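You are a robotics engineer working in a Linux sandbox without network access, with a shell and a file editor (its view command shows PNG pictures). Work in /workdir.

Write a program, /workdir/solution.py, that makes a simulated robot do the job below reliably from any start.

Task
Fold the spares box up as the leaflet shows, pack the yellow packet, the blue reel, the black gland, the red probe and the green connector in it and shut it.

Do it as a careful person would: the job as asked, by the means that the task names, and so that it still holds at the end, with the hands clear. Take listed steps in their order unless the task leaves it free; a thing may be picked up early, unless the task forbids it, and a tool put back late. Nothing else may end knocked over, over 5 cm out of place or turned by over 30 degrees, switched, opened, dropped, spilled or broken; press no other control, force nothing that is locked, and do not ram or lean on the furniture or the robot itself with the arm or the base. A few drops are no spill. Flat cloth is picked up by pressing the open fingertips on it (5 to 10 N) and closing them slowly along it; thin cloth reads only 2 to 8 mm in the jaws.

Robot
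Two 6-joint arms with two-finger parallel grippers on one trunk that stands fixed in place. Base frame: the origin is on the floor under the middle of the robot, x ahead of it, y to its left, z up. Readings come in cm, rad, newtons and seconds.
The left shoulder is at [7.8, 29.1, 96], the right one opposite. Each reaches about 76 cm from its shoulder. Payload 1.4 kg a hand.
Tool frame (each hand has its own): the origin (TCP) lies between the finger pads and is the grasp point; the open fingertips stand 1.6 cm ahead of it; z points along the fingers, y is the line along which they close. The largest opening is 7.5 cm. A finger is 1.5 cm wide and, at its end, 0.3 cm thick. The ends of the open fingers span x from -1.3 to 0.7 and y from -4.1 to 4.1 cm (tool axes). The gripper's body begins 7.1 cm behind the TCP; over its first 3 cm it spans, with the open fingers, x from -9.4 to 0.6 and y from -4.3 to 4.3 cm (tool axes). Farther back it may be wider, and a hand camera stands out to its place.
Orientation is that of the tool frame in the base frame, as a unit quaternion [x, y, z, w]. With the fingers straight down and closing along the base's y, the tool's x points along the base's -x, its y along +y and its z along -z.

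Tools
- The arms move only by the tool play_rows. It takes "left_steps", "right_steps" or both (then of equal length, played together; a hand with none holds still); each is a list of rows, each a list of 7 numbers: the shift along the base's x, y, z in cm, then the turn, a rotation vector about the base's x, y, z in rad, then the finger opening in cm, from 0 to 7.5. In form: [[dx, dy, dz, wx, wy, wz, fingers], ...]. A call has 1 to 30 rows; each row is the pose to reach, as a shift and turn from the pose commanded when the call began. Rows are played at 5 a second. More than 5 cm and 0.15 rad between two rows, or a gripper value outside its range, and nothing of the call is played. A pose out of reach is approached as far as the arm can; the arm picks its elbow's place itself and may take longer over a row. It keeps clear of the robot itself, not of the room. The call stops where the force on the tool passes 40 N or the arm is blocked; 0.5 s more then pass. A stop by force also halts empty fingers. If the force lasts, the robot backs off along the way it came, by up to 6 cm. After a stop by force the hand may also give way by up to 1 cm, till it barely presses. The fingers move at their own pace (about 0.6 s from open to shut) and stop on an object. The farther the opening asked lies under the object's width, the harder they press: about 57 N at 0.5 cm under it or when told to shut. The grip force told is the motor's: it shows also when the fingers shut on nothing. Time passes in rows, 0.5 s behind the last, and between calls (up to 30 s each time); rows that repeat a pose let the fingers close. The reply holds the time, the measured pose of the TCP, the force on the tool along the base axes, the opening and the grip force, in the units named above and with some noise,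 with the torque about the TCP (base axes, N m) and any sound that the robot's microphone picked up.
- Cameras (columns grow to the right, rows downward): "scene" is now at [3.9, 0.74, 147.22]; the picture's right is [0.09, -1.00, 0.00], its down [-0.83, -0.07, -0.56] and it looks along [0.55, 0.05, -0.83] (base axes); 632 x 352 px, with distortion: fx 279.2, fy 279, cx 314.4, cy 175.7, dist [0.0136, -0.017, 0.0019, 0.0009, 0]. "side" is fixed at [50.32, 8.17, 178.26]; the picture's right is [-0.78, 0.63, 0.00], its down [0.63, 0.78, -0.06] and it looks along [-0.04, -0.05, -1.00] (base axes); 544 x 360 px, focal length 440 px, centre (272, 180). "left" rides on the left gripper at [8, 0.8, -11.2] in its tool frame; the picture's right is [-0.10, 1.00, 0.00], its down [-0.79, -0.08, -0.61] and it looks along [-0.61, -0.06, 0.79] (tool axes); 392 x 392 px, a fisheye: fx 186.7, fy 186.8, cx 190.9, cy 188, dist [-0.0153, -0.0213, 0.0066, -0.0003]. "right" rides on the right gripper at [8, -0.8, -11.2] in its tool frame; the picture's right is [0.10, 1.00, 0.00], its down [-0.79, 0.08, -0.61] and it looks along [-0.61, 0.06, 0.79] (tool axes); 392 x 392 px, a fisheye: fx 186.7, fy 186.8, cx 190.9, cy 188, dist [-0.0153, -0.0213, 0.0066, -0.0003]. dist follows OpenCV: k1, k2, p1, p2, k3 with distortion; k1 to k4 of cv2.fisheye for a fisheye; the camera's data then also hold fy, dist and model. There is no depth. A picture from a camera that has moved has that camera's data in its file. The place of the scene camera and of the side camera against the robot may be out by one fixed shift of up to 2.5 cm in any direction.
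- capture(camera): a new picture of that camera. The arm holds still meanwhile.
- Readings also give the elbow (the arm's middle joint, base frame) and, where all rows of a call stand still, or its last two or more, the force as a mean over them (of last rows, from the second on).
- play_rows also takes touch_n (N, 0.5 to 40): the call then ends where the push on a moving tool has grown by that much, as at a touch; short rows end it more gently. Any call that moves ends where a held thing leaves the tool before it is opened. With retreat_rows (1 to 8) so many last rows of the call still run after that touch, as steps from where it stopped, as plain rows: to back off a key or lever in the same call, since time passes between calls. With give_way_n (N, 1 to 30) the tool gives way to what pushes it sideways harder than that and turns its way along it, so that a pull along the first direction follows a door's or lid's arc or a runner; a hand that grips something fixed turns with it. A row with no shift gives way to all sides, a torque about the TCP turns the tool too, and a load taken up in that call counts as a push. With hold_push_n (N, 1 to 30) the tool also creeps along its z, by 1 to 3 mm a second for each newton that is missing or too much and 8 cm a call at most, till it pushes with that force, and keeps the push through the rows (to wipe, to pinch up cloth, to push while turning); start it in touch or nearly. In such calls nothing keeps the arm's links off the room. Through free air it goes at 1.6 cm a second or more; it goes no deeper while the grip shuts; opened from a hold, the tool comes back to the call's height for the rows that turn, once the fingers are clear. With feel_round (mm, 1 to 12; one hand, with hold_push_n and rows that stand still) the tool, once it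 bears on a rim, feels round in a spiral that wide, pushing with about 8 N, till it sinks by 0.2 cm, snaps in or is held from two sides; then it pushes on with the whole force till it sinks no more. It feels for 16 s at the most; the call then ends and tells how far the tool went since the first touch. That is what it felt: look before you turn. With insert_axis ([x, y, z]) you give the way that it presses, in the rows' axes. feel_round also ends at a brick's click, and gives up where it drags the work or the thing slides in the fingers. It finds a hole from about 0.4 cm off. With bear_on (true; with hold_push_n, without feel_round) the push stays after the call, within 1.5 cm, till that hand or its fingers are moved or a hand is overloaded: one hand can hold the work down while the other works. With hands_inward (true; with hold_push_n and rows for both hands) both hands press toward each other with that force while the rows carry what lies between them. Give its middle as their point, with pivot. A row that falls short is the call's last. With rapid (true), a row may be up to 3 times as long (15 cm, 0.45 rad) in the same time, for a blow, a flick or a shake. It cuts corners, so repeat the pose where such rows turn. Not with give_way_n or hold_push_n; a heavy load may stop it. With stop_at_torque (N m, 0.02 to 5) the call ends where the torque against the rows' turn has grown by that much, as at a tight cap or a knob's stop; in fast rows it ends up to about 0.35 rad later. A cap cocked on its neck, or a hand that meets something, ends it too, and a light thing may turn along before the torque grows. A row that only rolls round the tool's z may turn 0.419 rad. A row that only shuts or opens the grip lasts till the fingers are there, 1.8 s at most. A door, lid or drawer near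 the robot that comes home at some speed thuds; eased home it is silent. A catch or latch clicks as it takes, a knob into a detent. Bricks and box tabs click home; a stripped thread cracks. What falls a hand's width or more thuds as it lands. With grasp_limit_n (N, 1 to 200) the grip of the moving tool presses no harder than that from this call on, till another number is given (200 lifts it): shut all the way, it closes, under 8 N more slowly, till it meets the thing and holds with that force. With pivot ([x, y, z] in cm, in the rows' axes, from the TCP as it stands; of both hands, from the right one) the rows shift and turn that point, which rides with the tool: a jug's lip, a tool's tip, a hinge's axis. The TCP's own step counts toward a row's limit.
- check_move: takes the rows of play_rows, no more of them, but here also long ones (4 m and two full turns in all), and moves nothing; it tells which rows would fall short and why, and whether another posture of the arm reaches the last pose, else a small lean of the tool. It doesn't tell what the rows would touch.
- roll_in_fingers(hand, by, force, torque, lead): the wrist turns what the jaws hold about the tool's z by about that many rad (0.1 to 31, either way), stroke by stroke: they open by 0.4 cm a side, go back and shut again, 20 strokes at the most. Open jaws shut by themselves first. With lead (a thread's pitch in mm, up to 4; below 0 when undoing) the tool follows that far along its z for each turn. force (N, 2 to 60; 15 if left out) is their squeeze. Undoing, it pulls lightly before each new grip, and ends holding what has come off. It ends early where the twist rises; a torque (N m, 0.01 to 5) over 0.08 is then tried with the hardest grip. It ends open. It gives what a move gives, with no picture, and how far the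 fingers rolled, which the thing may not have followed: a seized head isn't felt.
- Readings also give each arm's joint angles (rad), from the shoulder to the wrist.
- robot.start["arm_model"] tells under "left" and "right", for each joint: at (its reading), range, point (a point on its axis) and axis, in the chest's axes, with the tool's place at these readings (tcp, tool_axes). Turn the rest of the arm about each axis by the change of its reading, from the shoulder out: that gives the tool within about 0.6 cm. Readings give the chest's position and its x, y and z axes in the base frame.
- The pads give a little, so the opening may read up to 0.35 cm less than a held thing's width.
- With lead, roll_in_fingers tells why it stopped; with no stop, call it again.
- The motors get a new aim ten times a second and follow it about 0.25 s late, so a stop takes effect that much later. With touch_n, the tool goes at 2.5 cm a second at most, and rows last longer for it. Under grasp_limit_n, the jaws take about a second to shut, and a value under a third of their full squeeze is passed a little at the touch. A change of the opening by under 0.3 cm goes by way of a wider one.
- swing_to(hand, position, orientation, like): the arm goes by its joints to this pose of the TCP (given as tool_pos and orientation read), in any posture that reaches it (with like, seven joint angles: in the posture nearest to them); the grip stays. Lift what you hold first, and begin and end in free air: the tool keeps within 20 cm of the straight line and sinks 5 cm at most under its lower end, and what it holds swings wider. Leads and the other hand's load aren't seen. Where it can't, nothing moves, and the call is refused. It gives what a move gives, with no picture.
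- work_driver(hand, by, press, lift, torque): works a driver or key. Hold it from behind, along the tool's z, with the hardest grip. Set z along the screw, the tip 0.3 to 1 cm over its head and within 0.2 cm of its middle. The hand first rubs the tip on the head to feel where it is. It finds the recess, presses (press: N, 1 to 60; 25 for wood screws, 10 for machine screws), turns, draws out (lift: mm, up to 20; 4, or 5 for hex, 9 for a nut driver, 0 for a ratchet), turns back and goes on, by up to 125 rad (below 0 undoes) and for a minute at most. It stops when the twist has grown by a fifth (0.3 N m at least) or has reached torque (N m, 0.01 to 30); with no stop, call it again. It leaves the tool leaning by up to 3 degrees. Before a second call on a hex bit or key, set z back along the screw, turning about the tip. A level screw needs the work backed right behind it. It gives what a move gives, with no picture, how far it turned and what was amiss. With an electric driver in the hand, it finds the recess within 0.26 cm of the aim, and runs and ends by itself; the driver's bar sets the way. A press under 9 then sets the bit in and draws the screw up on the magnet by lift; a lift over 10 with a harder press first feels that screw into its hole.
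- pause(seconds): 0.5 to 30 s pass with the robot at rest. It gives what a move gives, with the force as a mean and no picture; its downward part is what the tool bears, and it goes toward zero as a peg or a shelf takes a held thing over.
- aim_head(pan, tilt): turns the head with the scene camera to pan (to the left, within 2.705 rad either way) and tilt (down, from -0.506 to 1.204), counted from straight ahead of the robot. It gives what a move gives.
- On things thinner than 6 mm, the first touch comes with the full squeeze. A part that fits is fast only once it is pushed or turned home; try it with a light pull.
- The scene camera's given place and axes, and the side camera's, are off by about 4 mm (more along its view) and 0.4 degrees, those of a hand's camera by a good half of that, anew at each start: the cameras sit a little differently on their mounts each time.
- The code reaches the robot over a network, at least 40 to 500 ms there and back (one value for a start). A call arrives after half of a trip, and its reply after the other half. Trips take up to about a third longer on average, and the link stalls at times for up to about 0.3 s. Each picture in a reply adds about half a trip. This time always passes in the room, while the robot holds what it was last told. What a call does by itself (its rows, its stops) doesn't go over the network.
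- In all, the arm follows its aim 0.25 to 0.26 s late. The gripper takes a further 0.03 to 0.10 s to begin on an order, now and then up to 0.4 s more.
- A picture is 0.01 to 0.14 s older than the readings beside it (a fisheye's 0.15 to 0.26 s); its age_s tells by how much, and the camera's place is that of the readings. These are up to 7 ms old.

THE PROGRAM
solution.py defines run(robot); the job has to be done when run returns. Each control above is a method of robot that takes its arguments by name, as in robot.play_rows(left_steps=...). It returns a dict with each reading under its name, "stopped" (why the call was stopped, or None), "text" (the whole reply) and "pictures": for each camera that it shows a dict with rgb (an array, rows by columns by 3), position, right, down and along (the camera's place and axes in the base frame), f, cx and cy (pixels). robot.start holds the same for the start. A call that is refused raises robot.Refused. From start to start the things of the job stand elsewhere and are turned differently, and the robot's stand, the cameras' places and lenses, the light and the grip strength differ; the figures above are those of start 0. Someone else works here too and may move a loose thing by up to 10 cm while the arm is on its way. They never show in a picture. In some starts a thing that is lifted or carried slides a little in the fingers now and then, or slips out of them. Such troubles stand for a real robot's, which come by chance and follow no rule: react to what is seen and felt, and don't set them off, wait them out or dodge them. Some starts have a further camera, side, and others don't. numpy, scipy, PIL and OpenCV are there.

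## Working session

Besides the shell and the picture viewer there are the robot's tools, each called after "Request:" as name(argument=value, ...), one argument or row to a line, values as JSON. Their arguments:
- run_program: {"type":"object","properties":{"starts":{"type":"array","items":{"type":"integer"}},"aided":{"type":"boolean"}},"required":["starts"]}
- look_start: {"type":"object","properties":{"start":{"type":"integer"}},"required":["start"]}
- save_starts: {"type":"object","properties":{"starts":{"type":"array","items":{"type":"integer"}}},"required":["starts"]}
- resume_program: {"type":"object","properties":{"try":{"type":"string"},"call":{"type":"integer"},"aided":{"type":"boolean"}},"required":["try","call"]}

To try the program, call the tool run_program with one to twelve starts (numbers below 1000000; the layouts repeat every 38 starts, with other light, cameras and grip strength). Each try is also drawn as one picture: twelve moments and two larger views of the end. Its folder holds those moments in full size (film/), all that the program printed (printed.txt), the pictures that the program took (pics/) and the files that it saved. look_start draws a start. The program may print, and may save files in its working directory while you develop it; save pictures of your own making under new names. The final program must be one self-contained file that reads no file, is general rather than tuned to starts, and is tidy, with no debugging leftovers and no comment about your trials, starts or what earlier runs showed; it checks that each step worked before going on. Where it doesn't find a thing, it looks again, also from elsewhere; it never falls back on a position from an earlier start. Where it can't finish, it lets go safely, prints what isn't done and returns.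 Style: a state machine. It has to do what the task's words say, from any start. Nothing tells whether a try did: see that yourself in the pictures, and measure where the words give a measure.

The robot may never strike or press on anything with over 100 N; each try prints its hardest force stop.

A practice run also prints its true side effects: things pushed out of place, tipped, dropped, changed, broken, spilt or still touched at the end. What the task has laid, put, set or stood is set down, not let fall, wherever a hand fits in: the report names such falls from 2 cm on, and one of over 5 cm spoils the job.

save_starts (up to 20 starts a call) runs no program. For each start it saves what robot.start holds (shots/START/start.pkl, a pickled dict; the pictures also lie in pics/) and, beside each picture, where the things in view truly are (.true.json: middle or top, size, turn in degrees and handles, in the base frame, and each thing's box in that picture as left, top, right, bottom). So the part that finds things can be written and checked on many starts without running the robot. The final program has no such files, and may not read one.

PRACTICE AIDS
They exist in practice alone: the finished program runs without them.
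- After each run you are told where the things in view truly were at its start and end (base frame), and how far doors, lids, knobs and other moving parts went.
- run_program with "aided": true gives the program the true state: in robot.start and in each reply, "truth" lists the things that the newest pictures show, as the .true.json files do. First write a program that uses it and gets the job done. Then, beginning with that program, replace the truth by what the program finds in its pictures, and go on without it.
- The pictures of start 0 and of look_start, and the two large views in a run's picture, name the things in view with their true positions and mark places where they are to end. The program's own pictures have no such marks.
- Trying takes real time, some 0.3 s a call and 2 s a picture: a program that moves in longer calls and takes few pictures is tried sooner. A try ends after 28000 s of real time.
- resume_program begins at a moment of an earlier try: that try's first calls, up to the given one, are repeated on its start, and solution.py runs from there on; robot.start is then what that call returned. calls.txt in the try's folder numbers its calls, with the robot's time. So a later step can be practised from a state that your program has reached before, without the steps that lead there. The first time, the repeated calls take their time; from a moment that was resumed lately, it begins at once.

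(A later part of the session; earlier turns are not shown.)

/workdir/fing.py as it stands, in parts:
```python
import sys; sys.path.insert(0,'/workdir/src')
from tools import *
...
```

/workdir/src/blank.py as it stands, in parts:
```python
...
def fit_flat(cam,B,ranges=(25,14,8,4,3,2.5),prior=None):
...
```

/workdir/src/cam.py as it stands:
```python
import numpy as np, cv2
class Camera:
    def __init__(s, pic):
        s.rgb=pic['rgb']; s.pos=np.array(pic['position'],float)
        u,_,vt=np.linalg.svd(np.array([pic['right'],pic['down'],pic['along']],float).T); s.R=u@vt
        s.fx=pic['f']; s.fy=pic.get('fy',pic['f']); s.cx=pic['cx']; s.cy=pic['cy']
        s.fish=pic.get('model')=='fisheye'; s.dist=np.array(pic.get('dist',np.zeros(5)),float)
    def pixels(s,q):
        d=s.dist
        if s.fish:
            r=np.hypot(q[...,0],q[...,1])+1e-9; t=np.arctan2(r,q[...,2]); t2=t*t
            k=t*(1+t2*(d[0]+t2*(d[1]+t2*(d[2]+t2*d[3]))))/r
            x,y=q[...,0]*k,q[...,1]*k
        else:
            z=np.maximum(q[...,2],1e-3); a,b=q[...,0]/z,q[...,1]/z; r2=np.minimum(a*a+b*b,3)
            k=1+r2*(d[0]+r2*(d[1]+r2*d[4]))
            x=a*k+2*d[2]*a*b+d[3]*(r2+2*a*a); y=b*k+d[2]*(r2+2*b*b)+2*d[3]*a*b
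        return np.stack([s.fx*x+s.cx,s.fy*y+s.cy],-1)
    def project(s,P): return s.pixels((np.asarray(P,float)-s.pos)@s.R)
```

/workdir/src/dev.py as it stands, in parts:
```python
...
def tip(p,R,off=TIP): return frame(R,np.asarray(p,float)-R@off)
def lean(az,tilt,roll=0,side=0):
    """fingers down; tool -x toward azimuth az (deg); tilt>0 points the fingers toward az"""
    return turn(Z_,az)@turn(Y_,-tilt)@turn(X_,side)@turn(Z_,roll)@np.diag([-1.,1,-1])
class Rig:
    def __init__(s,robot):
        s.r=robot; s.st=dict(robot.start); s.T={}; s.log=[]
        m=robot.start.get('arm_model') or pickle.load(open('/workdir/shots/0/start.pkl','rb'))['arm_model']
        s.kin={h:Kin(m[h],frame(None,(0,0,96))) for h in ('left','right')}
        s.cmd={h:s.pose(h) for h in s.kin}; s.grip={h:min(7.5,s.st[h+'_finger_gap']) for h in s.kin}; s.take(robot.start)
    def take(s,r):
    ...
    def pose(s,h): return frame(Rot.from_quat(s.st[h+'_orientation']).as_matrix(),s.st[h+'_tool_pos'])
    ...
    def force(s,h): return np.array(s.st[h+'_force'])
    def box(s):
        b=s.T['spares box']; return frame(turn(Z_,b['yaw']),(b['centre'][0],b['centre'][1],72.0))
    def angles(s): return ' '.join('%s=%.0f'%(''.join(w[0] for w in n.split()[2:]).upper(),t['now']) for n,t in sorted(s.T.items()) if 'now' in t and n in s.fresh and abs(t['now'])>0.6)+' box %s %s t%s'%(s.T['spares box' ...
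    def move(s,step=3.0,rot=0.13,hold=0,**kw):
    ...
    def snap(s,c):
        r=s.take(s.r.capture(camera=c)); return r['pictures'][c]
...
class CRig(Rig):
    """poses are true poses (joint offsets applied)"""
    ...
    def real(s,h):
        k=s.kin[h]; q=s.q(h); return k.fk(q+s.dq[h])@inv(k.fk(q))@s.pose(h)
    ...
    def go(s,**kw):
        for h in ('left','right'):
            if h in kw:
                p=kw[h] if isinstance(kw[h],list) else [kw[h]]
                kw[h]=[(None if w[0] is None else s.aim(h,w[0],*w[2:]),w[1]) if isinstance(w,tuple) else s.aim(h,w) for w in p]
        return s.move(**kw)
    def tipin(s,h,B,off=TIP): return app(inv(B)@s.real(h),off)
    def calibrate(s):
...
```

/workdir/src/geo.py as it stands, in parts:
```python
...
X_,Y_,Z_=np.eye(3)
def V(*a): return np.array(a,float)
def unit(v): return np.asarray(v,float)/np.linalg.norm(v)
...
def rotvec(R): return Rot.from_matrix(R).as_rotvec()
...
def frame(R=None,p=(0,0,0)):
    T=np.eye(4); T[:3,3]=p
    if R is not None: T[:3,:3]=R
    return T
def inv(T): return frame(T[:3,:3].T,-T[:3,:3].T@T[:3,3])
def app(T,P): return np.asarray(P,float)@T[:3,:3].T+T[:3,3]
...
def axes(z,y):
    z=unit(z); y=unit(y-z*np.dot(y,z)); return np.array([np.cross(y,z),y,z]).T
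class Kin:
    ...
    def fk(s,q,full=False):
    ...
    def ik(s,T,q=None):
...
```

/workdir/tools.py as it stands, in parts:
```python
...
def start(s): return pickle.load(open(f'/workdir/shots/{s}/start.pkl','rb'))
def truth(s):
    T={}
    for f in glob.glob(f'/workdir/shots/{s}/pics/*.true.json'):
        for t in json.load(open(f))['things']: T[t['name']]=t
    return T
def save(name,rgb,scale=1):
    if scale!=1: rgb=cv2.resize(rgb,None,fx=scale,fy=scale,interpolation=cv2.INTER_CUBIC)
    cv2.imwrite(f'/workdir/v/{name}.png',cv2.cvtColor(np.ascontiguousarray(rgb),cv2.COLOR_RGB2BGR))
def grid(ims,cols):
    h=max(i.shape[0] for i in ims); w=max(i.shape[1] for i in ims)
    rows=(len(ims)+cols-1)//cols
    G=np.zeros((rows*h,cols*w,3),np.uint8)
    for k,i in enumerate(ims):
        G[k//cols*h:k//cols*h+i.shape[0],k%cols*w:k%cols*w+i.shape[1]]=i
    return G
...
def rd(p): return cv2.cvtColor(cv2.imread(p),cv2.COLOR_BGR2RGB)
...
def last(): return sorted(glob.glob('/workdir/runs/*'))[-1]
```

View /workdir/v/a.png

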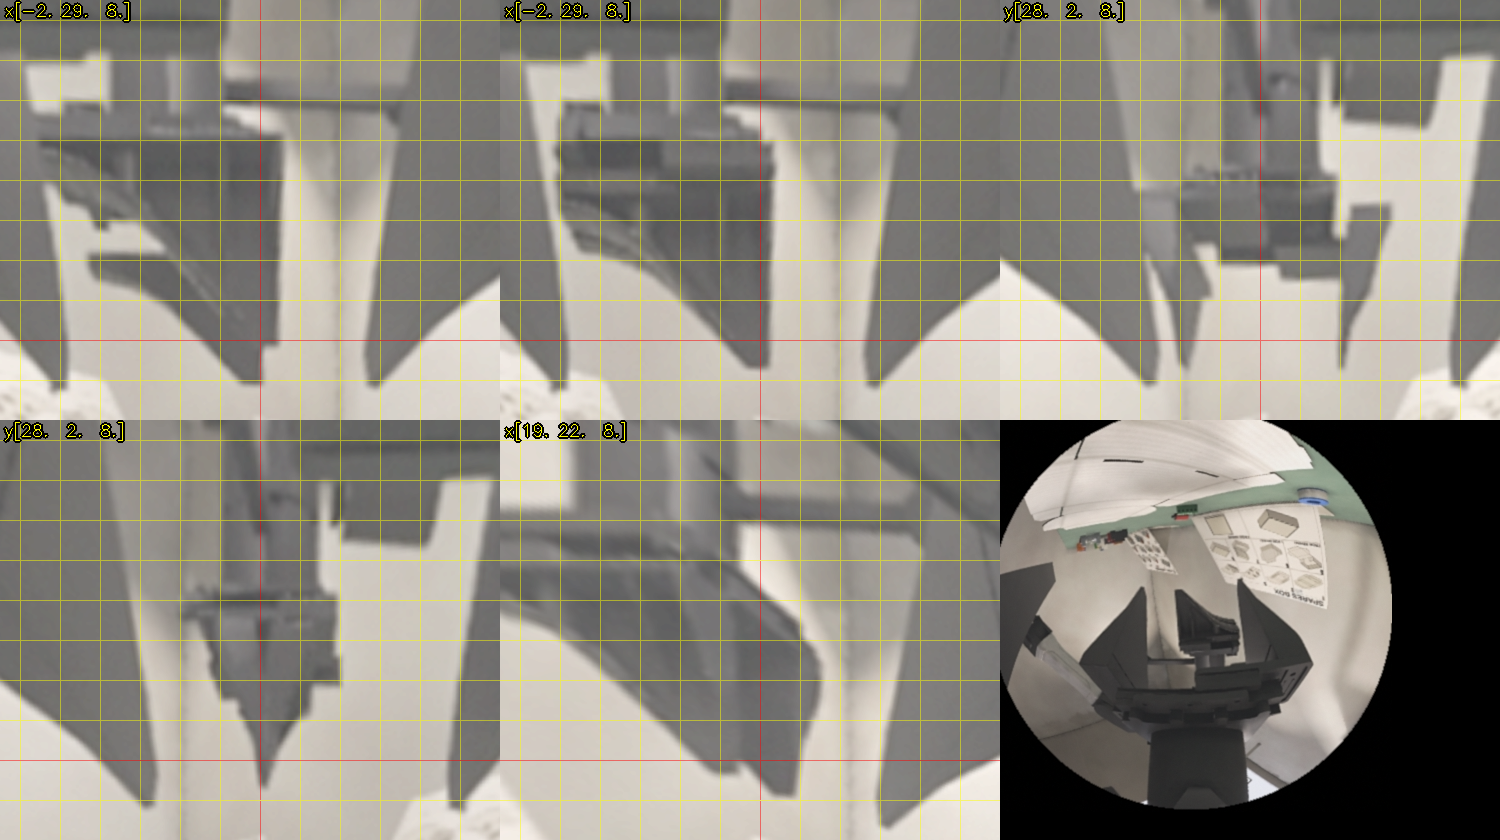

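```bash
cd /workdir
python - <<'E'
from tools import *
for s in range(38):
    T=truth(s); b=T['spares box']; c=np.array(b['centre'][:2]); a=np.radians(b['yaw']); R=np.array([[np.cos(a),-np.sin(a)],[np.sin(a),np.cos(a)]])
    so=[t for n,t in T.items() if 'socket' in n]
    print(s,b['centre'][:2],b['yaw'],'edge',so[0]['centre'][0]-11 if so else None,' '.join('%s(%d,%d)'%(n[0],*T[n]['centre'][:2]) for n in ('yellow packet','blue reel','black gland','red probe','green connector') if n in T))
E
```

```text
0 [45.8, 1.1] 172.0 edge 31.0 y(36,29) b(48,29) b(63,19) r(74,-30) g(64,-28)
1 [50.7, 3.8] 169.0 edge None y(45,30) b(32,26) b(41,21) r(42,-35) g(59,-34)
2 [32.4, -1.7] 174.0 edge 21.0 y(46,28) b(53,11) b(29,33) r(55,-26) g(48,-15)
3 [47.5, -8.0] 172.0 edge 31.0 y(48,21) b(67,25) b(38,31) r(49,-44) g(64,-25)
4 [45.5, 9.5] 178.0 edge None y(31,33) b(38,44) b(27,24) r(30,-19) g(55,-29)
5 [50.6, 13.8] -163.0 edge 31.0 y(39,38) b(62,36) b(49,39) r(69,-17) g(63,-26)
6 [48.1, -3.0] -169.0 edge None y(51,31) b(40,26) b(59,17) r(37,-40) g(41,-33)
7 [38.3, -11.1] -170.0 edge None y(68,8) b(54,14) b(35,20) r(28,-44) g(22,-24)
8 [41.7, 4.4] -180.0 edge None y(47,36) b(33,33) b(50,28) r(30,-30) g(41,-34)
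9 [49.0, 10.4] -175.0 edge None y(58,35) b(48,37) b(39,34) r(31,2) g(46,-25)
10 [49.7, 1.1] -155.0 edge None y(55,31) b(62,20) b(42,27) r(40,-31) g(62,-38)
11 [47.8, 9.5] -145.0 edge 31.0 y(65,25) b(56,36) b(64,39) r(43,-29) g(64,-27)
12 [50.8, 4.6] 175.0 edge None y(41,27) b(75,37) b(51,29) r(40,-31) g(70,-31)
13 [41.4, 0.0] -167.0 edge None y(22,8) b(42,26) b(33,24) r(29,-32) g(37,-33)
14 [45.1, 1.4] 150.0 edge 31.0 y(38,34) b(62,20) b(53,32) r(50,-39) g(65,-8)
15 [46.5, -10.3] -29.0 edge None y(43,19) b(34,20) b(47,27) r(44,-52) g(51,-33)
16 [46.2, -10.8] 170.0 edge None y(36,21) b(51,19) b(58,22) r(56,-41) g(42,-54)
17 [43.7, -1.8] 158.0 edge 26.0 y(53,30) b(57,18) b(36,21) r(49,-34) g(56,-33)
18 [42.1, 3.6] 147.0 edge 21.0 y(22,13) b(26,22) b(53,27) r(30,-46) g(61,-23)
19 [39.4, 7.4] 160.0 edge None y(59,41) b(44,36) b(24,25) r(30,-32) g(40,-28)
20 [45.8, -5.1] 177.0 edge None y(66,14) b(38,20) b(31,15) r(32,-38) g(40,-43)
21 [40.3, -6.9] -175.0 edge None y(36,17) b(33,25) b(29,16) r(66,-35) g(27,-26)
22 [42.6, 1.8] 163.0 edge None y(57,24) b(45,29) b(25,32) r(27,-39) g(51,-30)
23 [44.6, 3.8] -150.0 edge None y(37,29) b(60,33) b(37,38) r(51,-29) g(63,-34)
24 [44.0, -2.8] 176.0 edge None y(46,20) b(34,24) b(32,15) r(26,-43) g(50,-40)
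25 [38.1, 1.7] 155.0 edge None y(32,26) b(49,30) b(57,-6) r(51,-37) g(39,-29)
26 [35.8, 6.0] 176.0 edge None y(42,29) b(52,25) b(36,40) r(49,-24) g(36,-39)
27 [47.9, 10.5] -170.0 edge None y(34,35) b(64,38) b(49,35) r(54,-29) g(45,-38)
28 [45.1, -7.0] 158.0 edge None y(47,17) b(58,15) b(63,5) r(26,-29) g(58,-27)
29 [45.7, -9.7] -173.0 edge None y(57,13) b(60,21) b(39,24) r(62,-42) g(33,-25)
30 [37.3, -3.8] 168.0 edge None y(35,24) b(56,12) b(54,25) r(35,-57) g(28,-39)
31 [41.7, -1.0] 153.0 edge None y(41,24) b(63,14) b(52,20) r(51,-20) g(56,-29)
32 [44.3, 5.6] 174.0 edge None y(27,6) b(57,26) b(45,33) r(44,-39) g(36,-29)
33 [39.9, 2.1] -176.0 edge 26.0 y(37,27) b(60,26) b(33,36) r(52,-43) g(60,-18)
34 [39.2, 4.3] 157.0 edge 16.0 y(27,38) b(43,30) b(21,25) r(54,-21) g(40,-34)
35 [47.0, 6.9] -158.0 edge 31.0 y(56,37) b(65,37) b(62,27) r(61,-34) g(71,-24)
36 [50.0, -20.2] -28.0 edge None y(63,19) b(41,5) b(40,19) r(43,-52) g(33,-40)
37 [35.7, 1.3] 179.0 edge None y(53,17) b(49,29) b(28,26) r(48,-30) g(54,-7)
```

```bash
cd /workdir && cat >> src/dev.py <<'E'
def best_R(g,h,p,z,y):
    """tool axes with z and +-y, whichever the arm reaches better"""
    out=[]
    for sg in (1,-1):
        R=axes(z,sg*np.asarray(y)); k=g.kin[h]; T=tip(p,R)
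        az=np.arctan2(p[1]-k.pt[0][1],p[0]-k.pt[0][0])
        q,e=k.ik(T,np.array([az,.8,1.0,1.0,1.57,0]))
        out.append((e*10+abs(q[5]),sg))
    return min(out)[1]
def watch(g,name,h,p):
    if name not in g.fresh: g.snap(h)
    if name not in g.fresh: g.snap('side')
    if name not in g.fresh: g.snap('scene')
def peak(g,n): return g.T['spares box '+n]['now']
E
cat > solution.py <<'E'
import sys; sys.path.insert(0,'/workdir/src')
from dev import *
def run(robot):
    g=CRig(robot,2)
    def pinch(h,name,hinge,out,L,top,Fp,n,d1=.7,parts=1):
        B=g.box(); H=app(B,V(*hinge,0)); o=B[:3,:3]@V(*out,0); sg=best_R(g,h,H+o*2,-Z_,o)
        def T(th,d,F,slack=0,up=0):
            t=np.radians(th)
            O=V(L*np.cos(t)+.2*np.sin(t)+slack,.14+L*np.sin(t)-.22*np.cos(t)); I=V(-d-.3,.2)
            e=O-I; gap=np.linalg.norm(e)-.3; e=unit(e); y=o*e[0]+Z_*e[1]; z=o*e[1]-Z_*e[0]
            R=axes(z,sg*y); off=V(-.15,-sg*(gap/2+.3),1.5)
            return (tip(H+o*I[0]+Z_*(I[1]+up),R,off),min(gap,7.5),-Z_*F,off)
        d0=7.5-L-.6
        g.go(**{h:[T(0,d0,0,.6,10),T(0,d0,0,.6,3),T(0,d0,0,.6,.8)]},hold=1); watch(g,'spares box '+name,h,H)
        g.go(**{h:[T(0,d0,3,.6),T(0,d0,Fp,.6)]},hold=1,step=.4)
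        g.go(**{h:[T(0,d0,Fp,.2),T(0,d0-.25,Fp)]},hold=1)
        def rep(t):
            gap=g.st[h+'_finger_gap']; p=app(g.real(h),V(-.15,-sg*(gap/2+.3),1.5))-H; p2=app(g.real(h),V(-.15,sg*(gap/2),1.5))-H
            print(name,t,'in',V(p@o,p[2]),'out',V(p2@o,p2[2]),gap,g.st[h+'_finger_force'],'F',V(g.force(h)@o,g.force(h)[2]).round(0),g.angles())
        rep('grip')
        W=[T(top*u,d0-.25+(d1-d0+.25)*u,Fp) for u in np.linspace(0,1,n*parts+1)[1:]]
        for k in range(parts): g.go(**{h:W[k*n:k*n+n]},rot=.149); rep('up')
        a=list(T(top,d1,0,0,.5)); a[1]=7.5
        b=list(T(top*.7,d0,0,1,6)); b[1]=7.5
        g.go(**{h:[tuple(a),tuple(b),T(0,d0,0,.6,12)]}); rep('open')
    g.move(left=tip((28,32,95),lean(0,0)))
    pinch('right','left side',(-9.15,0),(-1,0),5.1,55,12,10)
    pinch('right','left lid wing',(-8.68,20.5),(-1,0),4.27,55,12,4,parts=3)
    pinch('right','lid flap',(0,25.57),(0,1),4.33,55,20,10)
    g.move(right=tip((28,-32,95),lean(0,0)))
    pinch('left','inner wall',(0,-12.28),(0,-1),5.57,55,20,4,parts=3)
E
```

```text
(no output)
```

Request:
run_program(
  starts=[2],
  aided=true,
)

```text
start 2: the program ran to its end; ended at 72 s after 26 calls; force stops 0; side effects: none; picture: runs/015_start2/film.png
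truly, at the start (base frame, cm): spares box middle [32.4, -1.7, 72.1], turned 174.0 degrees; yellow packet middle [46.2, 28.9, 73.0], turned -27.0 degrees; spares box inside top [32.4, -1.9, 72.3], turned 174.0 degrees; blue reel middle [53.8, 11.5, 72.9], turned -170.0 degrees; black gland middle [29.8, 33.9, 73.1], turned 108.0 degrees; red probe middle [55.3, -26.8, 73.0], turned -86.0 degrees; green connector middle [48.9, -15.2, 73.0], turned 36.0 degrees; spares box inner wall middle [33.9, 13.7, 72.1], turned to -0.0 degrees (shut 90.0, open 0.0); spares box wall top middle [33.6, 10.8, 72.1], turned to -0.0 degrees (shut 90.0, open 0.0); spares box front wall middle [33.4, 8.0, 72.1], turned to -0.0 degrees (shut 90.0, open 0.0); spares box left front ear middle [45.0, 6.8, 72.1], turned to -0.0 degrees (shut 90.0, open 0.0); surge arrester socket middle [32.0, -58.5, 74.3], turned -83.0 degrees; spares box right front ear middle [21.7, 9.1, 72.1], turned to -0.0 degrees (shut 90.0, open 0.0); spares box lid flap middle [29.7, -29.3, 72.1], turned to 0.0 degrees (shut 90.0, open 0.0); spares box left side middle [44.1, -2.9, 72.1], turned to -0.0 degrees (shut 90.0, open 0.0); black plug-in fuse middle [30.0, -66.0, 73.1], turned -86.0 degrees
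truly, at the end (base frame, cm): spares box middle [33.3, -1.6, 72.2], turned 175.0 degrees; yellow packet middle [46.2, 28.9, 73.0], turned -27.0 degrees; spares box inside top [33.2, -1.7, 72.3], turned 175.0 degrees; blue reel middle [53.8, 11.5, 72.9], turned -170.0 degrees; black gland middle [29.8, 33.9, 73.1], turned 108.0 degrees; red probe middle [55.3, -26.8, 73.0], turned -86.0 degrees; green connector middle [48.9, -15.2, 73.0], turned 36.0 degrees; spares box inner wall middle [34.7, 13.8, 72.2], turned to -0.0 degrees (shut 90.0, open 0.0); spares box wall top middle [34.4, 11.0, 72.2], turned to 0.7 degrees (shut 90.0, open 0.0); spares box front wall middle [34.1, 8.1, 72.2], turned to -0.0 degrees (shut 90.0, open 0.0); spares box right front ear middle [22.5, 9.2, 72.2], turned to 0.0 degrees (shut 90.0, open 0.0); spares box left front ear middle [45.8, 7.1, 72.2], turned to -0.0 degrees (shut 90.0, open 0.0); spares box right side middle [21.6, -0.5, 72.2], turned to 0.0 degrees (shut 90.0, open 0.0); spares box left side middle [44.9, -2.6, 72.2], turned to 1.0 degrees (shut 90.0, open 0.0); spares box lid flap middle [30.8, -29.1, 72.2], turned to 1.5 degrees (shut 90.0, open 0.0); spares box lid middle [31.5, -20.4, 72.1], turned to -0.0 degrees (shut 90.0, open 0.0)
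truly, parts that move: spares box inner wall turns from 90 (shut) to 0 (open) degrees: -0 at the start, -0 to -0 on the way, -0 at the end; spares box wall top turns from 90 (shut) to 0 (open) degrees: -0 at the start, -0 to 0.7 on the way, 0.7 at the end; spares box front wall turns from 90 (shut) to 0 (open) degrees: -0 at the start, -0.1 to -0 on the way, -0 at the end; spares box left front ear turns from 90 (shut) to 0 (open) degrees: -0 at the start, -0 to -0 on the way, -0 at the end; spares box right front ear turns from 90 (shut) to 0 (open) degrees: -0 at the start, -0 to -0 on the way, 0 at the end; spares box lid flap turns from 90 (shut) to 0 (open) degrees: 0 at the start, 0 to 1.5 on the way, 1.5 at the end; spares box left side turns from 90 (shut) to 0 (open) degrees: -0 at the start, -0 to 1.3 on the way, 1 at the end; spares box lid turns from 90 (shut) to 0 (open) degrees: -0 at the start, -0.1 to 0.1 on the way, -0 at the end
left side grip in [-1.79 -0.09] out [ 5.21 -0.32] 6.7 1.3 F [ 3. 11.]  box [32.6, -1.7, 72.1] 174.0 t0
left side up in [-1.71 -0.06] out [2.39 3.71] 5.27 0.1 F [-2. 13.] LS=1 box [32.8, -1.7, 72.1] 174.0 t0
left side open in [-2.1  12.38] out [ 5.72 12.16] 7.52 0.0 F [-2. -0.] LS=1 box [32.8, -1.7, 72.2] 174.0 t0
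left lid wing grip in [-2.6  -0.17] out [ 4.5  -0.42] 6.8 7.3 F [ 0. 10.] LS=1 box [32.9, -1.8, 72.2] 174.0 t0
left lid wing up in [-2.22 -0.13] out [4.01 0.88] 6.01 0.0 F [1. 8.] LLW=1 LS=1 box [32.9, -1.7, 72.2] 174.0 t0
left lid wing up in [-2.16 -0.11] out [2.97 2.01] 5.25 0.2 F [-1. 13.] LLW=1 LS=1 box [32.9, -1.8, 72.2] 174.0 t0
left lid wing up in [-2.07 -0.12] out [1.63 3.  ] 4.54 0.0 F [-6. 20.] LLW=1 LS=1 box [33.0, -1.8, 72.2] 174.0 t0
left lid wing open in [-2.98 12.24] out [ 4.78 11.98] 7.47 0.1 F [ 1. -0.] LLW=1 LS=1 box [33.1, -1.9, 72.2] 175.0 t0
lid flap grip in [-2.42 -0.22] out [ 4.81 -0.36] 6.93 11.0 F [ 1. 14.] LLW=1 LS=1 box [33.1, -2.0, 72.2] 175.0 t0
lid flap up in [-1.93 -0.35] out [1.79 2.74] 4.54 0.0 F [-2. 19.] LLW=1 LS=1 LF=1 box [33.1, -1.8, 72.2] 175.0 t0
lid flap open in [-2.81 12.04] out [ 4.93 11.79] 7.44 0.1 F [-0.  0.] LLW=1 LF=2 box [33.1, -1.8, 72.2] 175.0 t0
inner wall grip in [-1.03 -0.34] out [ 6.04 -0.51] 6.77 4.5 F [-1. 17.] LS=1 LF=2 box [33.2, -1.7, 72.2] 175.0 t0
inner wall up in [-1.08 -0.32] out [5.5 1.1] 6.43 0.0 F [ 2. 18.] LS=1 LF=2 WT=1 box [33.2, -1.6, 72.2] 175.0 t0
inner wall up in [-1.29 -0.38] out [4.46 2.58] 6.17 0.0 F [ 1. 16.] LS=1 LF=2 WT=1 box [33.2, -1.6, 72.1] 175.0 t0
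inner wall up in [-1.32 -0.52] out [3.08 3.68] 5.78 0.1 F [ 2. 17.] LS=1 LF=2 WT=1 box [33.3, -1.6, 72.2] 175.0 t0
inner wall open in [-1.62 12.02] out [ 6.17 11.8 ] 7.49 0.0 F [-1.  1.] LS=1 LF=2 WT=1 box [33.3, -1.6, 72.2] 175.0 t0
```

```bash
cd /workdir && cat >> src/dev.py <<'E'
def seen_pose(g,h,B):
    """true tool pose from the hand picture, given the true pose B of the flat blank"""
    cam=Camera(g.snap(h)); P=g.pose(h); guess=P@inv(g.real(h)@g.mount[h])@B
    B1,n,dg=fit_flat(cam,guess,(8,5,3,2.5,2.5))
    return B@inv(B1)@P@inv(g.mount[h]),n
E
cat > solution.py <<'E'
import sys; sys.path.insert(0,'/workdir/src')
from dev import *
def run(robot):
    g=CRig(robot,25); g.calibrate()
    B=g.Bc; S={'left':1,'right':-1}; sg={}; beta=8
    for h in S:
        o=B[:3,0]*S[h]; sg[h]=best_R(g,h,app(B,(S[h]*12,0,0)),-Z_,o)
    def T(h,th,Fin,Fdn,slack=0,up=0):
        o=B[:3,0]*S[h]; t=np.radians(th); b=np.radians(beta)
        p=app(B,(S[h]*(9.15+5.1*np.cos(t)+slack),2,5.1*np.sin(t)+up))
        R=axes(-Z_*np.cos(b)-o*np.sin(b),sg[h]*o); off=V(-.15,sg[h]*3.75,1.45)
        return (tip(p,R,off),7.5,-o*Fin-Z_*Fdn,off)
    def both(*a,**k): g.go(**{h:[T(h,*x) for x in a] for h in S},**k)
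    def rep(t,see=0):
        print(t,g.angles())
        for h in S:
            off=V(-.15,sg[h]*3.75,1.45); s=''
            if see:
                P,n=seen_pose(g,h,g.box() if see>1 else B); s='seen %s %d tilt %.1f'%(app(inv(B)@P,off),n,np.degrees(np.arcsin(-P[:3,2]@B[:3,0]*S[h])))
            print('   ',h,g.tipin(h,B,off),'tilt %.1f'%np.degrees(np.arcsin(-g.real(h)[:3,2]@B[:3,0]*S[h])),'F',(B[:3,:3].T@g.force(h)).round(0),s)
    both((0,0,0,1,10),(0,0,0,1,1),hold=2); rep('above',1)
    both((0,0,4,1,0),hold=2,step=.4); rep('down',1)
    both((0,8,4,0,0),hold=2,step=.6); rep('in',1)
    g.snap('side')
    for th in (5,12,20,30,45,60):
        both((th,8 if th<25 else 5,0,0,0),step=.6); rep('th%d'%th)
    both((60,0,0,2,0),(60,0,0,2,8)); rep('off')
E
```

```text
(no output)
```

Request:
run_program(
  starts=[25],
  aided=true,
)

```text
start 25: the program ran to its end; ended at 75 s after 48 calls; force stops 0; side effects: none; picture: runs/016_start25/film.png
truly, at the start (base frame, cm): spares box middle [38.1, 1.7, 72.1], turned 155.0 degrees; yellow packet middle [32.9, 26.7, 73.0], turned 179.0 degrees; spares box inside top [38.1, 1.6, 72.3], turned 155.0 degrees; blue reel middle [49.8, 30.9, 72.9], turned 122.0 degrees; black gland middle [57.7, -6.3, 73.1], turned 160.0 degrees; red probe middle [51.0, -37.4, 73.0], turned -7.0 degrees; green connector middle [39.3, -29.5, 73.0], turned 51.0 degrees; spares box left lid wing middle [39.8, -20.2, 72.1], turned to 0.0 degrees (shut 90.0, open 0.0); spares box lid middle [30.2, -15.5, 72.1], turned to 0.0 degrees (shut 90.0, open 0.0); spares box lid flap middle [26.6, -23.4, 72.1], turned to 0.0 degrees (shut 90.0, open 0.0); spares box right front ear middle [31.6, 15.5, 72.1], turned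 to -0.0 degrees (shut 90.0, open 0.0); spares box back wall middle [34.1, -7.1, 72.1], turned to -0.0 degrees (shut 90.0, open 0.0); spares box right side middle [27.5, 6.6, 72.1], turned to 0.0 degrees (shut 90.0, open 0.0); spares box left back ear middle [44.7, -11.9, 72.1], turned to 0.0 degrees (shut 90.0, open 0.0); spares box front wall middle [42.2, 10.6, 72.1], turned to -0.0 degrees (shut 90.0, open 0.0); spares box wall top middle [43.4, 13.2, 72.1], turned to -0.0 degrees (shut 90.0, open 0.0)
truly, at the end (base frame, cm): spares box middle [38.1, 1.7, 72.1], turned 155.0 degrees; yellow packet middle [32.9, 26.7, 73.0], turned 179.0 degrees; spares box inside top [38.1, 1.6, 72.3], turned 155.0 degrees; blue reel middle [49.8, 30.9, 72.9], turned 122.0 degrees; black gland middle [57.7, -6.3, 73.1], turned 160.0 degrees; red probe middle [51.0, -37.4, 73.0], turned -7.0 degrees; green connector middle [39.3, -29.5, 73.0], turned 51.0 degrees; spares box left side middle [48.8, -3.2, 72.1], turned to 0.0 degrees (shut 90.0, open 0.0); spares box right side middle [27.5, 6.6, 72.1], turned to 0.0 degrees (shut 90.0, open 0.0); spares box left back ear middle [44.7, -11.9, 72.1], turned to 0.0 degrees (shut 90.0, open 0.0); spares box right back ear middle [23.5, -2.2, 72.1], turned to 0.0 degrees (shut 90.0, open 0.0); spares box right front ear middle [31.6, 15.5, 72.1], turned to -0.0 degrees (shut 90.0, open 0.0); spares box left front ear middle [52.8, 5.7, 72.1], turned to -0.0 degrees (shut 90.0, open 0.0); spares box back wall middle [34.1, -7.1, 72.1], turned to -0.0 degrees (shut 90.0, open 0.0); spares box front wall middle [42.2, 10.6, 72.1], turned to -0.0 degrees (shut 90.0, open 0.0); spares box left lid wing middle [39.8, -20.2, 72.1], turned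 to 0.0 degrees (shut 90.0, open 0.0)
truly, parts that move: spares box left lid wing turns from 90 (shut) to 0 (open) degrees: 0 at the start, 0 to 0 on the way, 0 at the end; spares box lid turns from 90 (shut) to 0 (open) degrees: 0 at the start, 0 to 0 on the way, 0 at the end; spares box lid flap turns from 90 (shut) to 0 (open) degrees: 0 at the start, 0 to 0 on the way, 0 at the end; spares box right front ear turns from 90 (shut) to 0 (open) degrees: -0 at the start, -0 to -0 on the way, -0 at the end; spares box back wall turns from 90 (shut) to 0 (open) degrees: -0 at the start, -0 to -0 on the way, -0 at the end; spares box right side turns from 90 (shut) to 0 (open) degrees: 0 at the start, 0 to 0 on the way, 0 at the end; spares box left back ear turns from 90 (shut) to 0 (open) degrees: 0 at the start, 0 to 0 on the way, 0 at the end; spares box front wall turns from 90 (shut) to 0 (open) degrees: -0 at the start, -0 to -0 on the way, -0 at the end
2.  4. -0.] seen [-14.81   4.57  11.18] 150 tilt 6.3
  ik err right 0.6 [ 0.55  1.5   0.31  1.41  1.46 -0.6 ]
  ! ["left hand out of reach, approached as far as the arm can: row 13 (row 13: the arm would meet the robot's body; short by 0.6 cm and 0.0 rad)"]
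down  box [38.1, 1.7, 72.1] 155.0 t0
    left [15.61  1.3   7.06] tilt 7.9 F [-1.  1. -0.] seen [15.91  0.32  6.54] 135 tilt 7.1
    right [-14.84   3.87   6.03] tilt 8.0 F [3. 4. 0.] seen [-14.73   3.8    6.11] 135 tilt 7.9
  ! ["left hand out of reach, approached as far as the arm can: row 1 (row 1: the arm would meet the robot's body; short by 0.4 cm and 0.017 rad)"]
in  box [38.1, 1.7, 72.1] 155.0 t0
    left [15.58  1.27  6.92] tilt 7.9 F [ 0. -0.  0.] seen [15.91  0.34  6.4 ] 136 tilt 7.1
    right [-14.3    3.9    5.24] tilt 9.0 F [3. 4. 0.] seen [-14.2    3.78   5.33] 130 tilt 8.8
  ! ['right hand out of reach, approached as far as the arm can: row 14 (row 14: the arm would meet the other arm; short by 0.5 cm and 0.017 rad)']
th5  box [38.1, 1.7, 72.1] 155.0 t0
    left [8.46 3.74 2.28] tilt 20.0 F [0. 0. 0.] 
    right [-9.56  2.74  0.83] tilt 16.6 F [-2. -2. -1.] 
  stopped: stopped in row 2 (left hand): the arm was blocked (arm near the other arm); the commanded pose is now the measured one
th12  box [38.1, 1.7, 72.1] 155.0 t0
    left [8.41 3.77 2.32] tilt 20.0 F [-0.  0.  0.] 
    right [-9.36  3.11  0.4 ] tilt 17.0 F [ 1.  0. -0.] 
  stopped: stopped in row 3 (left hand): the arm was blocked (arm near the other arm); the commanded pose is now the measured one
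th20  box [38.1, 1.7, 72.1] 155.0 t0
    left [8.43 3.71 2.34] tilt 19.9 F [-1. -0. -1.] 
    right [-9.2   3.02  0.55] tilt 17.1 F [ 0.  0. -0.] 
th30  box [38.1, 1.7, 72.1] 155.0 t0
    left [9.71 3.03 3.21] tilt 16.1 F [ 1.  0. -2.] 
    right [-9.99  2.61  1.81] tilt 14.7 F [-0. -2. -0.] 
th45  box [38.1, 1.7, 72.1] 155.0 t0
    left [8.89 2.91 4.21] tilt 16.0 F [ 1.  0. -0.] 
    right [-9.24  2.75  2.86] tilt 14.8 F [-1. -1. -1.] 
th60  box [38.1, 1.7, 72.1] 155.0 t0
    left [7.77 2.97 5.25] tilt 16.1 F [ 0.  0. -0.] 
    right [-8.25  2.8   3.69] tilt 14.4 F [ 2.  5. -1.] 
  ik err right 2.4 [ 0.58  1.39  0.03  1.54  1.45 -0.57]
  ! ['right hand out of reach, approached as far as the arm can: row 4 (row 4: joint 4 at its end (1 is at the shoulder); short by 1.3 cm and 0.0 rad)']
off  box [38.1, 1.7, 72.1] 155.0 t0
    left [13.69  1.7   6.91] tilt 8.1 F [-0. -0. -1.] 
    right [-13.62   1.98   5.68] tilt 7.9 F [-1. -1. -2.]
```

```bash
cd /workdir && head -8 runs/016_start25/printed.txt; cat > solution.py <<'E'
import sys; sys.path.insert(0,'/workdir/src')
from dev import *
def run(robot):
    g=CRig(robot,2); h='right'
    g.move(left=tip((28,32,95),lean(0,0)))
    B=g.Bc; o=-B[:3,0]; sg=best_R(g,h,app(B,(-5,0,0)),-Z_,o)
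    def T(x,y,z,gap,F,a=0):
        t=np.radians(a); R=axes(o*np.sin(t)-Z_*np.cos(t),sg*o); off=V(-.15,0,1.5)
        return (tip(app(B,(x,y,z)),R,off),gap,-Z_*F,off)
    def rep(t):
        gap=g.st[h+'_finger_gap']; P,n=seen_pose(g,h,B); Q=g.real(h)
        f=lambda P:'%s %s'%(app(inv(B)@P,V(-.15,-sg*gap/2,1.5)),app(inv(B)@P,V(-.15,sg*gap/2,1.5)))
        print(t,'read',f(Q),'seen',f(P),n,'dR',(B[:3,:3].T@rotvec(P[:3,:3]@Q[:3,:3].T)*57.3).round(1),gap,g.st[h+'_finger_force'],(B[:3,:3].T@g.force(h)).round(0))
    g.go(right=[T(-4,0,8,7.5,0),T(-4,0,1,7.5,0)],hold=2); rep('air')
    for F in (2,5,10,20,30,10,2):
        g.go(right=T(-4,0,.28,7.5,F),hold=2,step=.3); rep('F%d'%F)
    for F in (10,20):
        g.go(right=[T(-4,0,1,7.5,0)],hold=2)
        g.go(right=[T(-4,0,.28,7.5,2),T(-4,0,.28,7.5,F)],hold=2,step=.3)
        for gap in (7,6.5,6,5,4):
            g.go(right=T(-4,0,.28,gap,F),hold=1); print(F,gap,g.st[h+'_finger_gap'],g.st[h+'_finger_force'],g.force(h))
    g.go(right=[T(-4,0,1,4,0)],hold=2)
    for gap in (5,6,5,4.9,4.7,4):
        g.go(right=T(-4,0,1,gap,0),hold=1); print(0,gap,g.st[h+'_finger_gap'],g.st[h+'_finger_force'])
    print(g.angles())
E
```

```text
cal 14 [0.17 0.2  0.13 0.2  0.25 0.26] [-1.    2.92 -3.39  5.    2.65 -2.02  0.08 -0.35 -0.03  0.25  0.68  0.07 -0.25  0.54 -0.12  0.07  0.33  1.28  0.02 -0.04 -0.23  0.06  0.13  0.02  0.26 -0.02  0.51]
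  ik err right 2.1 [ 0.55  1.44  0.03  1.54  1.46 -0.6 ]
  ik err right 0.5 [ 0.55  1.62  0.03  1.54  1.46 -0.6 ]
  ! ['right hand out of reach, approached as far as the arm can: row 15 (row 15: joint 4 at its end (1 is at the shoulder); short by 0.4 cm and 0.017 rad)']
above  box [38.1, 1.7, 72.1] 155.0 t0
    left [15.94  0.78 10.87] tilt 7.5 F [ 0. -0.  1.] seen [16.3  -0.08 10.26] 172 tilt 6.7
    right [-14.98   4.67  11.07] tilt 6.6 F [ 2.  4. -0.] seen [-14.81   4.57  11.18] 150 tilt 6.3
  ik err right 0.6 [ 0.55  1.5   0.31  1.41  1.46 -0.6 ]
```

Request:
run_program(
  starts=[2],
  aided=true,
)

```text
start 2: the program ran to its end; ended at 76 s after 38 calls; force stops 0; side effects: none; picture: runs/017_start2/film.png
truly, at the start (base frame, cm): spares box middle [32.4, -1.7, 72.1], turned 174.0 degrees; yellow packet middle [46.2, 28.9, 73.0], turned -27.0 degrees; spares box inside top [32.4, -1.9, 72.3], turned 174.0 degrees; blue reel middle [53.8, 11.5, 72.9], turned -170.0 degrees; black gland middle [29.8, 33.9, 73.1], turned 108.0 degrees; red probe middle [55.3, -26.8, 73.0], turned -86.0 degrees; green connector middle [48.9, -15.2, 73.0], turned 36.0 degrees; spares box inner wall middle [33.9, 13.7, 72.1], turned to -0.0 degrees (shut 90.0, open 0.0); spares box wall top middle [33.6, 10.8, 72.1], turned to -0.0 degrees (shut 90.0, open 0.0); spares box front wall middle [33.4, 8.0, 72.1], turned to -0.0 degrees (shut 90.0, open 0.0); spares box left front ear middle [45.0, 6.8, 72.1], turned to -0.0 degrees (shut 90.0, open 0.0); surge arrester socket middle [32.0, -58.5, 74.3], turned -83.0 degrees; spares box right front ear middle [21.7, 9.1, 72.1], turned to -0.0 degrees (shut 90.0, open 0.0); spares box lid flap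 middle [29.7, -29.3, 72.1], turned to 0.0 degrees (shut 90.0, open 0.0); spares box left side middle [44.1, -2.9, 72.1], turned to -0.0 degrees (shut 90.0, open 0.0); black plug-in fuse middle [30.0, -66.0, 73.1], turned -86.0 degrees
truly, at the end (base frame, cm): spares box middle [31.9, -1.7, 72.1], turned 175.0 degrees; yellow packet middle [46.2, 28.9, 73.0], turned -27.0 degrees; spares box inside top [31.8, -1.9, 72.3], turned 175.0 degrees; blue reel middle [53.8, 11.5, 72.9], turned -170.0 degrees; black gland middle [29.8, 33.9, 73.1], turned 108.0 degrees; red probe middle [55.3, -26.8, 73.0], turned -86.0 degrees; green connector middle [48.9, -15.2, 73.0], turned 36.0 degrees; spares box left side middle [43.5, -2.7, 72.2], turned to 0.1 degrees (shut 90.0, open 0.0); spares box back wall middle [31.0, -11.4, 72.2], turned to 0.0 degrees (shut 90.0, open 0.0); spares box front wall middle [32.7, 8.0, 72.2], turned to 0.1 degrees (shut 90.0, open 0.0); spares box left back ear middle [42.6, -12.4, 72.2], turned to 0.1 degrees (shut 90.0, open 0.0); spares box left front ear middle [44.4, 7.0, 72.2], turned to 0.0 degrees (shut 90.0, open 0.0); spares box wall top middle [33.0, 10.9, 72.2], turned to -0.0 degrees (shut 90.0, open 0.0); spares box right side middle [20.2, -0.6, 72.2], turned to 0.1 degrees (shut 90.0, open 0.0); spares box inner wall middle [33.2, 13.7, 72.2], turned to -0.0 degrees (shut 90.0, open 0.0); spares box right back ear middle [19.3, -10.3, 72.2], turned to 0.0 degrees (shut 90.0, open 0.0)
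truly, parts that move: spares box inner wall turns from 90 (shut) to 0 (open) degrees: -0 at the start, -0 to -0 on the way, -0 at the end; spares box wall top turns from 90 (shut) to 0 (open) degrees: -0 at the start, -0 to -0 on the way, -0 at the end; spares box front wall turns from 90 (shut) to 0 (open) degrees: -0 at the start, -0 to 0.1 on the way, 0.1 at the end; spares box left front ear turns from 90 (shut) to 0 (open) degrees: -0 at the start, -0 to -0 on the way, 0 at the end; spares box right front ear turns from 90 (shut) to 0 (open) degrees: -0 at the start, -0 to -0 on the way, -0 at the end; spares box lid flap turns from 90 (shut) to 0 (open) degrees: 0 at the start, 0 to 0 on the way, 0 at the end; spares box left side turns from 90 (shut) to 0 (open) degrees: -0 at the start, -0 to 0.1 on the way, 0.1 at the end; spares box lid turns from 90 (shut) to 0 (open) degrees: -0 at the start, -0 to -0 on the way, -0 at the end
air read [-0.42 -0.13  1.3 ] [-7.92 -0.12  1.32] seen [-0.46 -0.15  1.28] [-7.96 -0.12  1.31] 96 dR [ 0.6  0.1 -0.1] 7.5 0.0 [2. 1. 0.]
F2 read [-0.2   0.11  0.18] [-7.7   0.12  0.15] seen [ 0.57 -0.25  0.4 ] [-6.92 -0.23  0.81] 84 dR [ 0.6  3.3 -0. ] 7.5 0.0 [2. 2. 1.]
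F5 read [-0.17  0.08  0.12] [-7.66  0.09  0.09] seen [ 0.57 -0.21  0.38] [-6.91 -0.19  0.81] 83 dR [ 0.7  3.5 -0.1] 7.49 0.0 [ 0. -0.  5.]
F10 read [-0.14  0.07  0.07] [-7.63  0.08  0.03] seen [ 0.66 -0.29  0.4 ] [-6.81 -0.26  0.88] 84 dR [ 0.7  3.9 -0.1] 7.49 0.0 [1. 1. 9.]
F20 read [-0.04  0.08 -0.1 ] [-7.53  0.08 -0.14] seen [ 0.56 -0.18  0.34] [-6.92 -0.18  0.78] 84 dR [ 0.5  3.7 -0. ] 7.49 0.0 [ 0.  1. 18.]
F30 read [ 0.05  0.16 -0.26] [-7.44  0.16 -0.32] seen [ 0.56 -0.17  0.33] [-6.91 -0.17  0.79] 84 dR [0.4 4.  0. ] 7.49 0.0 [-1.  0. 27.]
F10 read [-0.14  0.08  0.06] [-7.63  0.09  0.02] seen [ 0.69 -0.3   0.39] [-6.78 -0.27  0.89] 82 dR [ 0.8  4.1 -0.1] 7.49 0.2 [1. 1. 8.]
F2 read [-0.21  0.12  0.16] [-7.71  0.13  0.15] seen [ 0.55 -0.18  0.34] [-6.94 -0.18  0.77] 84 dR [0.5 3.4 0.1] 7.5 0.1 [0. 1. 2.]
10 7 7.01 0.1 [ 0.  -0.3  7.6]
10 6.5 6.51 1.0 [-0.4 -1.   7.5]
10 6 5.99 0.7 [-1.1 -0.1  7.6]
10 5 5.05 1.6 [0.  0.1 6.7]
10 4 4.05 1.2 [-0.1 -0.2  6.6]
20 7 7.06 4.4 [ 0.6  0.6 18.7]
20 6.5 6.5 2.6 [-0.2 -0.5 18.7]
20 6 6.08 2.2 [-0.9 -0.2 17.9]
20 5 5.01 3.3 [ 0.3  0.2 18.5]
20 4 4.09 4.7 [ 0.7  0.3 18.7]
0 5 5.0 0.1
0 6 6.01 0.0
0 5 5.01 0.0
0 4.9 4.91 0.0
0 4.7 4.68 0.1
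0 4 4.03 0.0
 box [31.9, -1.7, 72.1] 175.0 t0
```

```bash
cd /workdir && python - <<'E'
import sys; sys.path.insert(0,'/workdir/src')
from tools import *
fs=sorted(glob.glob(last()+'/pics/*_right.png'))[1:]
print(fs[:3])
ims=[cv2.resize(rd(f),None,fx=1.9,fy=1.9,interpolation=cv2.INTER_CUBIC) for f in (fs[0],fs[1])]
save('a',grid(ims,2))
E
cat runs/017_start2/calls.txt | head -12
```

```text
['/workdir/runs/017_start2/pics/004_right.png', '/workdir/runs/017_start2/pics/006_right.png', '/workdir/runs/017_start2/pics/009_right.png']
1 2.0 s play_rows
2 7.2 s play_rows
3 7.7 s capture
4 10.4 s play_rows
5 10.9 s capture
6 13.2 s play_rows
7 13.7 s capture
8 16.4 s play_rows
9 16.8 s capture
10 20.4 s play_rows
11 20.9 s capture
12 24.5 s play_rows
```

View /workdir/v/a.png

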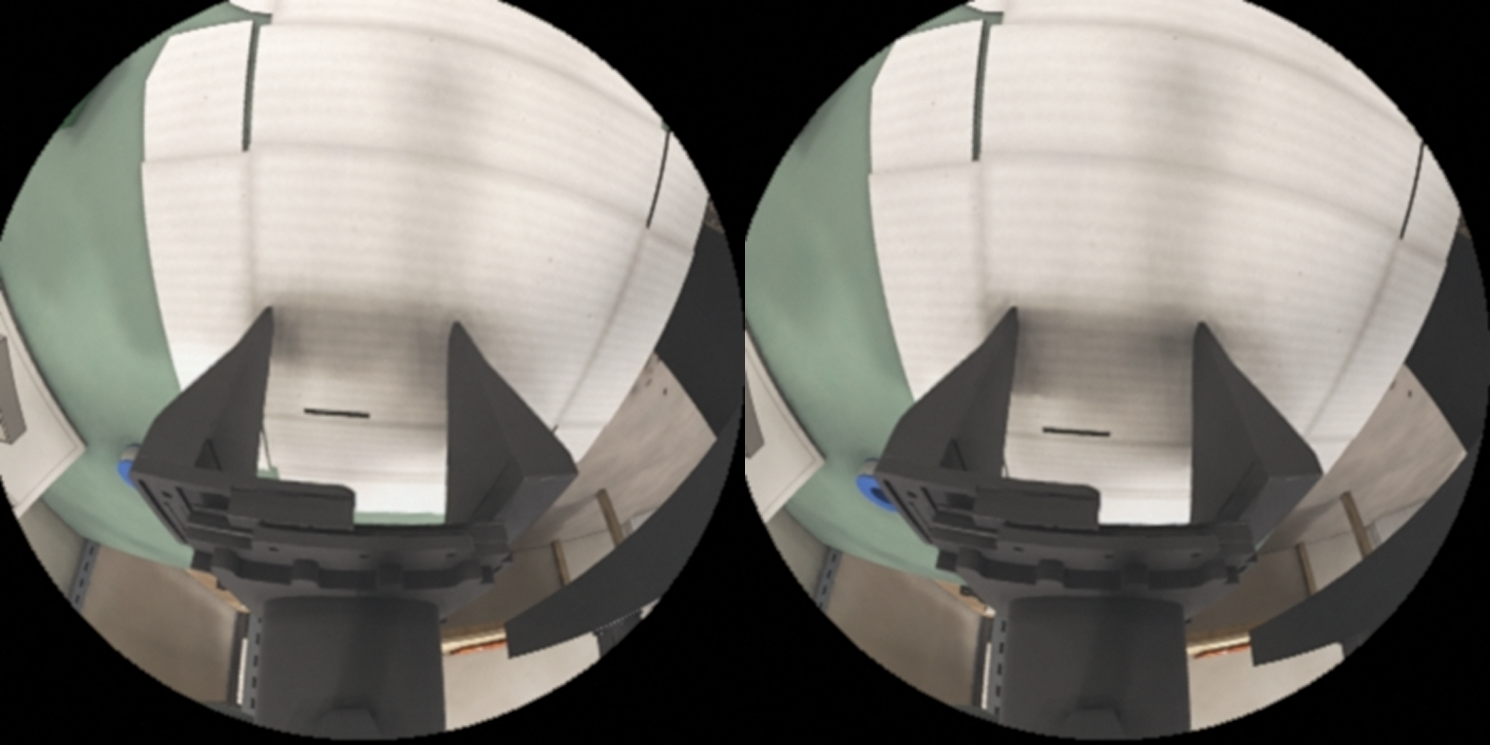

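```bash
cd /workdir
cat > solution.py <<'E'
import sys; sys.path.insert(0,'/workdir/src')
from dev import *
def run(robot):
    g=CRig(robot,2); B=g.Bc; D=[]
    for h,o,sg,pt in (('right','left',1,(-13,27,0)),('left','right',-1,(-12,-17,0))):
        g.move(**{o:tip((28,sg*32,95),lean(0,0))})
        p=app(B,pt); off=V(-.15,0,1.5)
        def rec(t):
            cam=Camera(g.snap(h)); P=g.pose(h); guess=P@inv(g.real(h)@g.mount[h])@B
            B1,n,dg=fit_flat(cam,guess,(20,12,8,5,3,2.5,2.5))
            q,_=g.kin[h].ik(P,g.q(h)); D.append(dict(h=h,t=t,q=q,qr=g.q(h),S=B@inv(B1)@P,n=n,F=g.force(h),M=np.array(g.st[h+'_ft_torque']),P=P))
        for az,ti,si in ((-70,0,0),(-20,0,0),(-60,25,0),(-40,-15,20),(-40,10,-25)):
            R=lean(sg*az,ti,0,sg*si)
            g.go(**{h:[(tip(p+V(0,0,6),R,off),0),(tip(p+V(0,0,1.5),R,off),0)]},hold=2); rec('air')
            g.go(**{h:(tip(p,R,off),0,V(0,0,-3),off)},hold=2,step=.3); rec('3')
            for F in ((0,0,-12),(3,0,-12),(0,3,-12),(-3,0,-12),(0,-3,-12)):
                g.go(**{h:(tip(p,R,off),0,V(*F),off)},hold=2,step=.6); rec(str(F))
            g.go(**{h:[(tip(p+V(0,0,6),R,off),0)]},hold=2); rec('air')
    pickle.dump(D,open('D.pkl','wb'))
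E
cat > an3.py <<'E'
import sys; sys.path.insert(0,'/workdir/src')
from dev import *
from tools import *
D=pickle.load(open(last()+'/D.pkl','rb')); dq,mount,B=pickle.load(open('cal/2.pkl','rb'))
m=start(0)['arm_model']; K={h:Kin(m[h],frame(None,(0,0,96))) for h in m}
np.set_printoptions(precision=1,floatmode='fixed',sign=' ')
for h in dq: print(h,dq[h]*57.3)
for d in D:
    h=d['h']; k=K[h]; S=d['S']@inv(mount[h]); q,_=k.ik(S,d['q']); _,J,_=k.fk(q,True)
    print(h[0],'%-12s'%d['t'],d['n'],(q-d['q'])*57.3,'tau',J.T@np.r_[d['F']/100,d['M']],'tip',app(S,V(-.15,0,1.5)))
E
```

```text
(no output)
```

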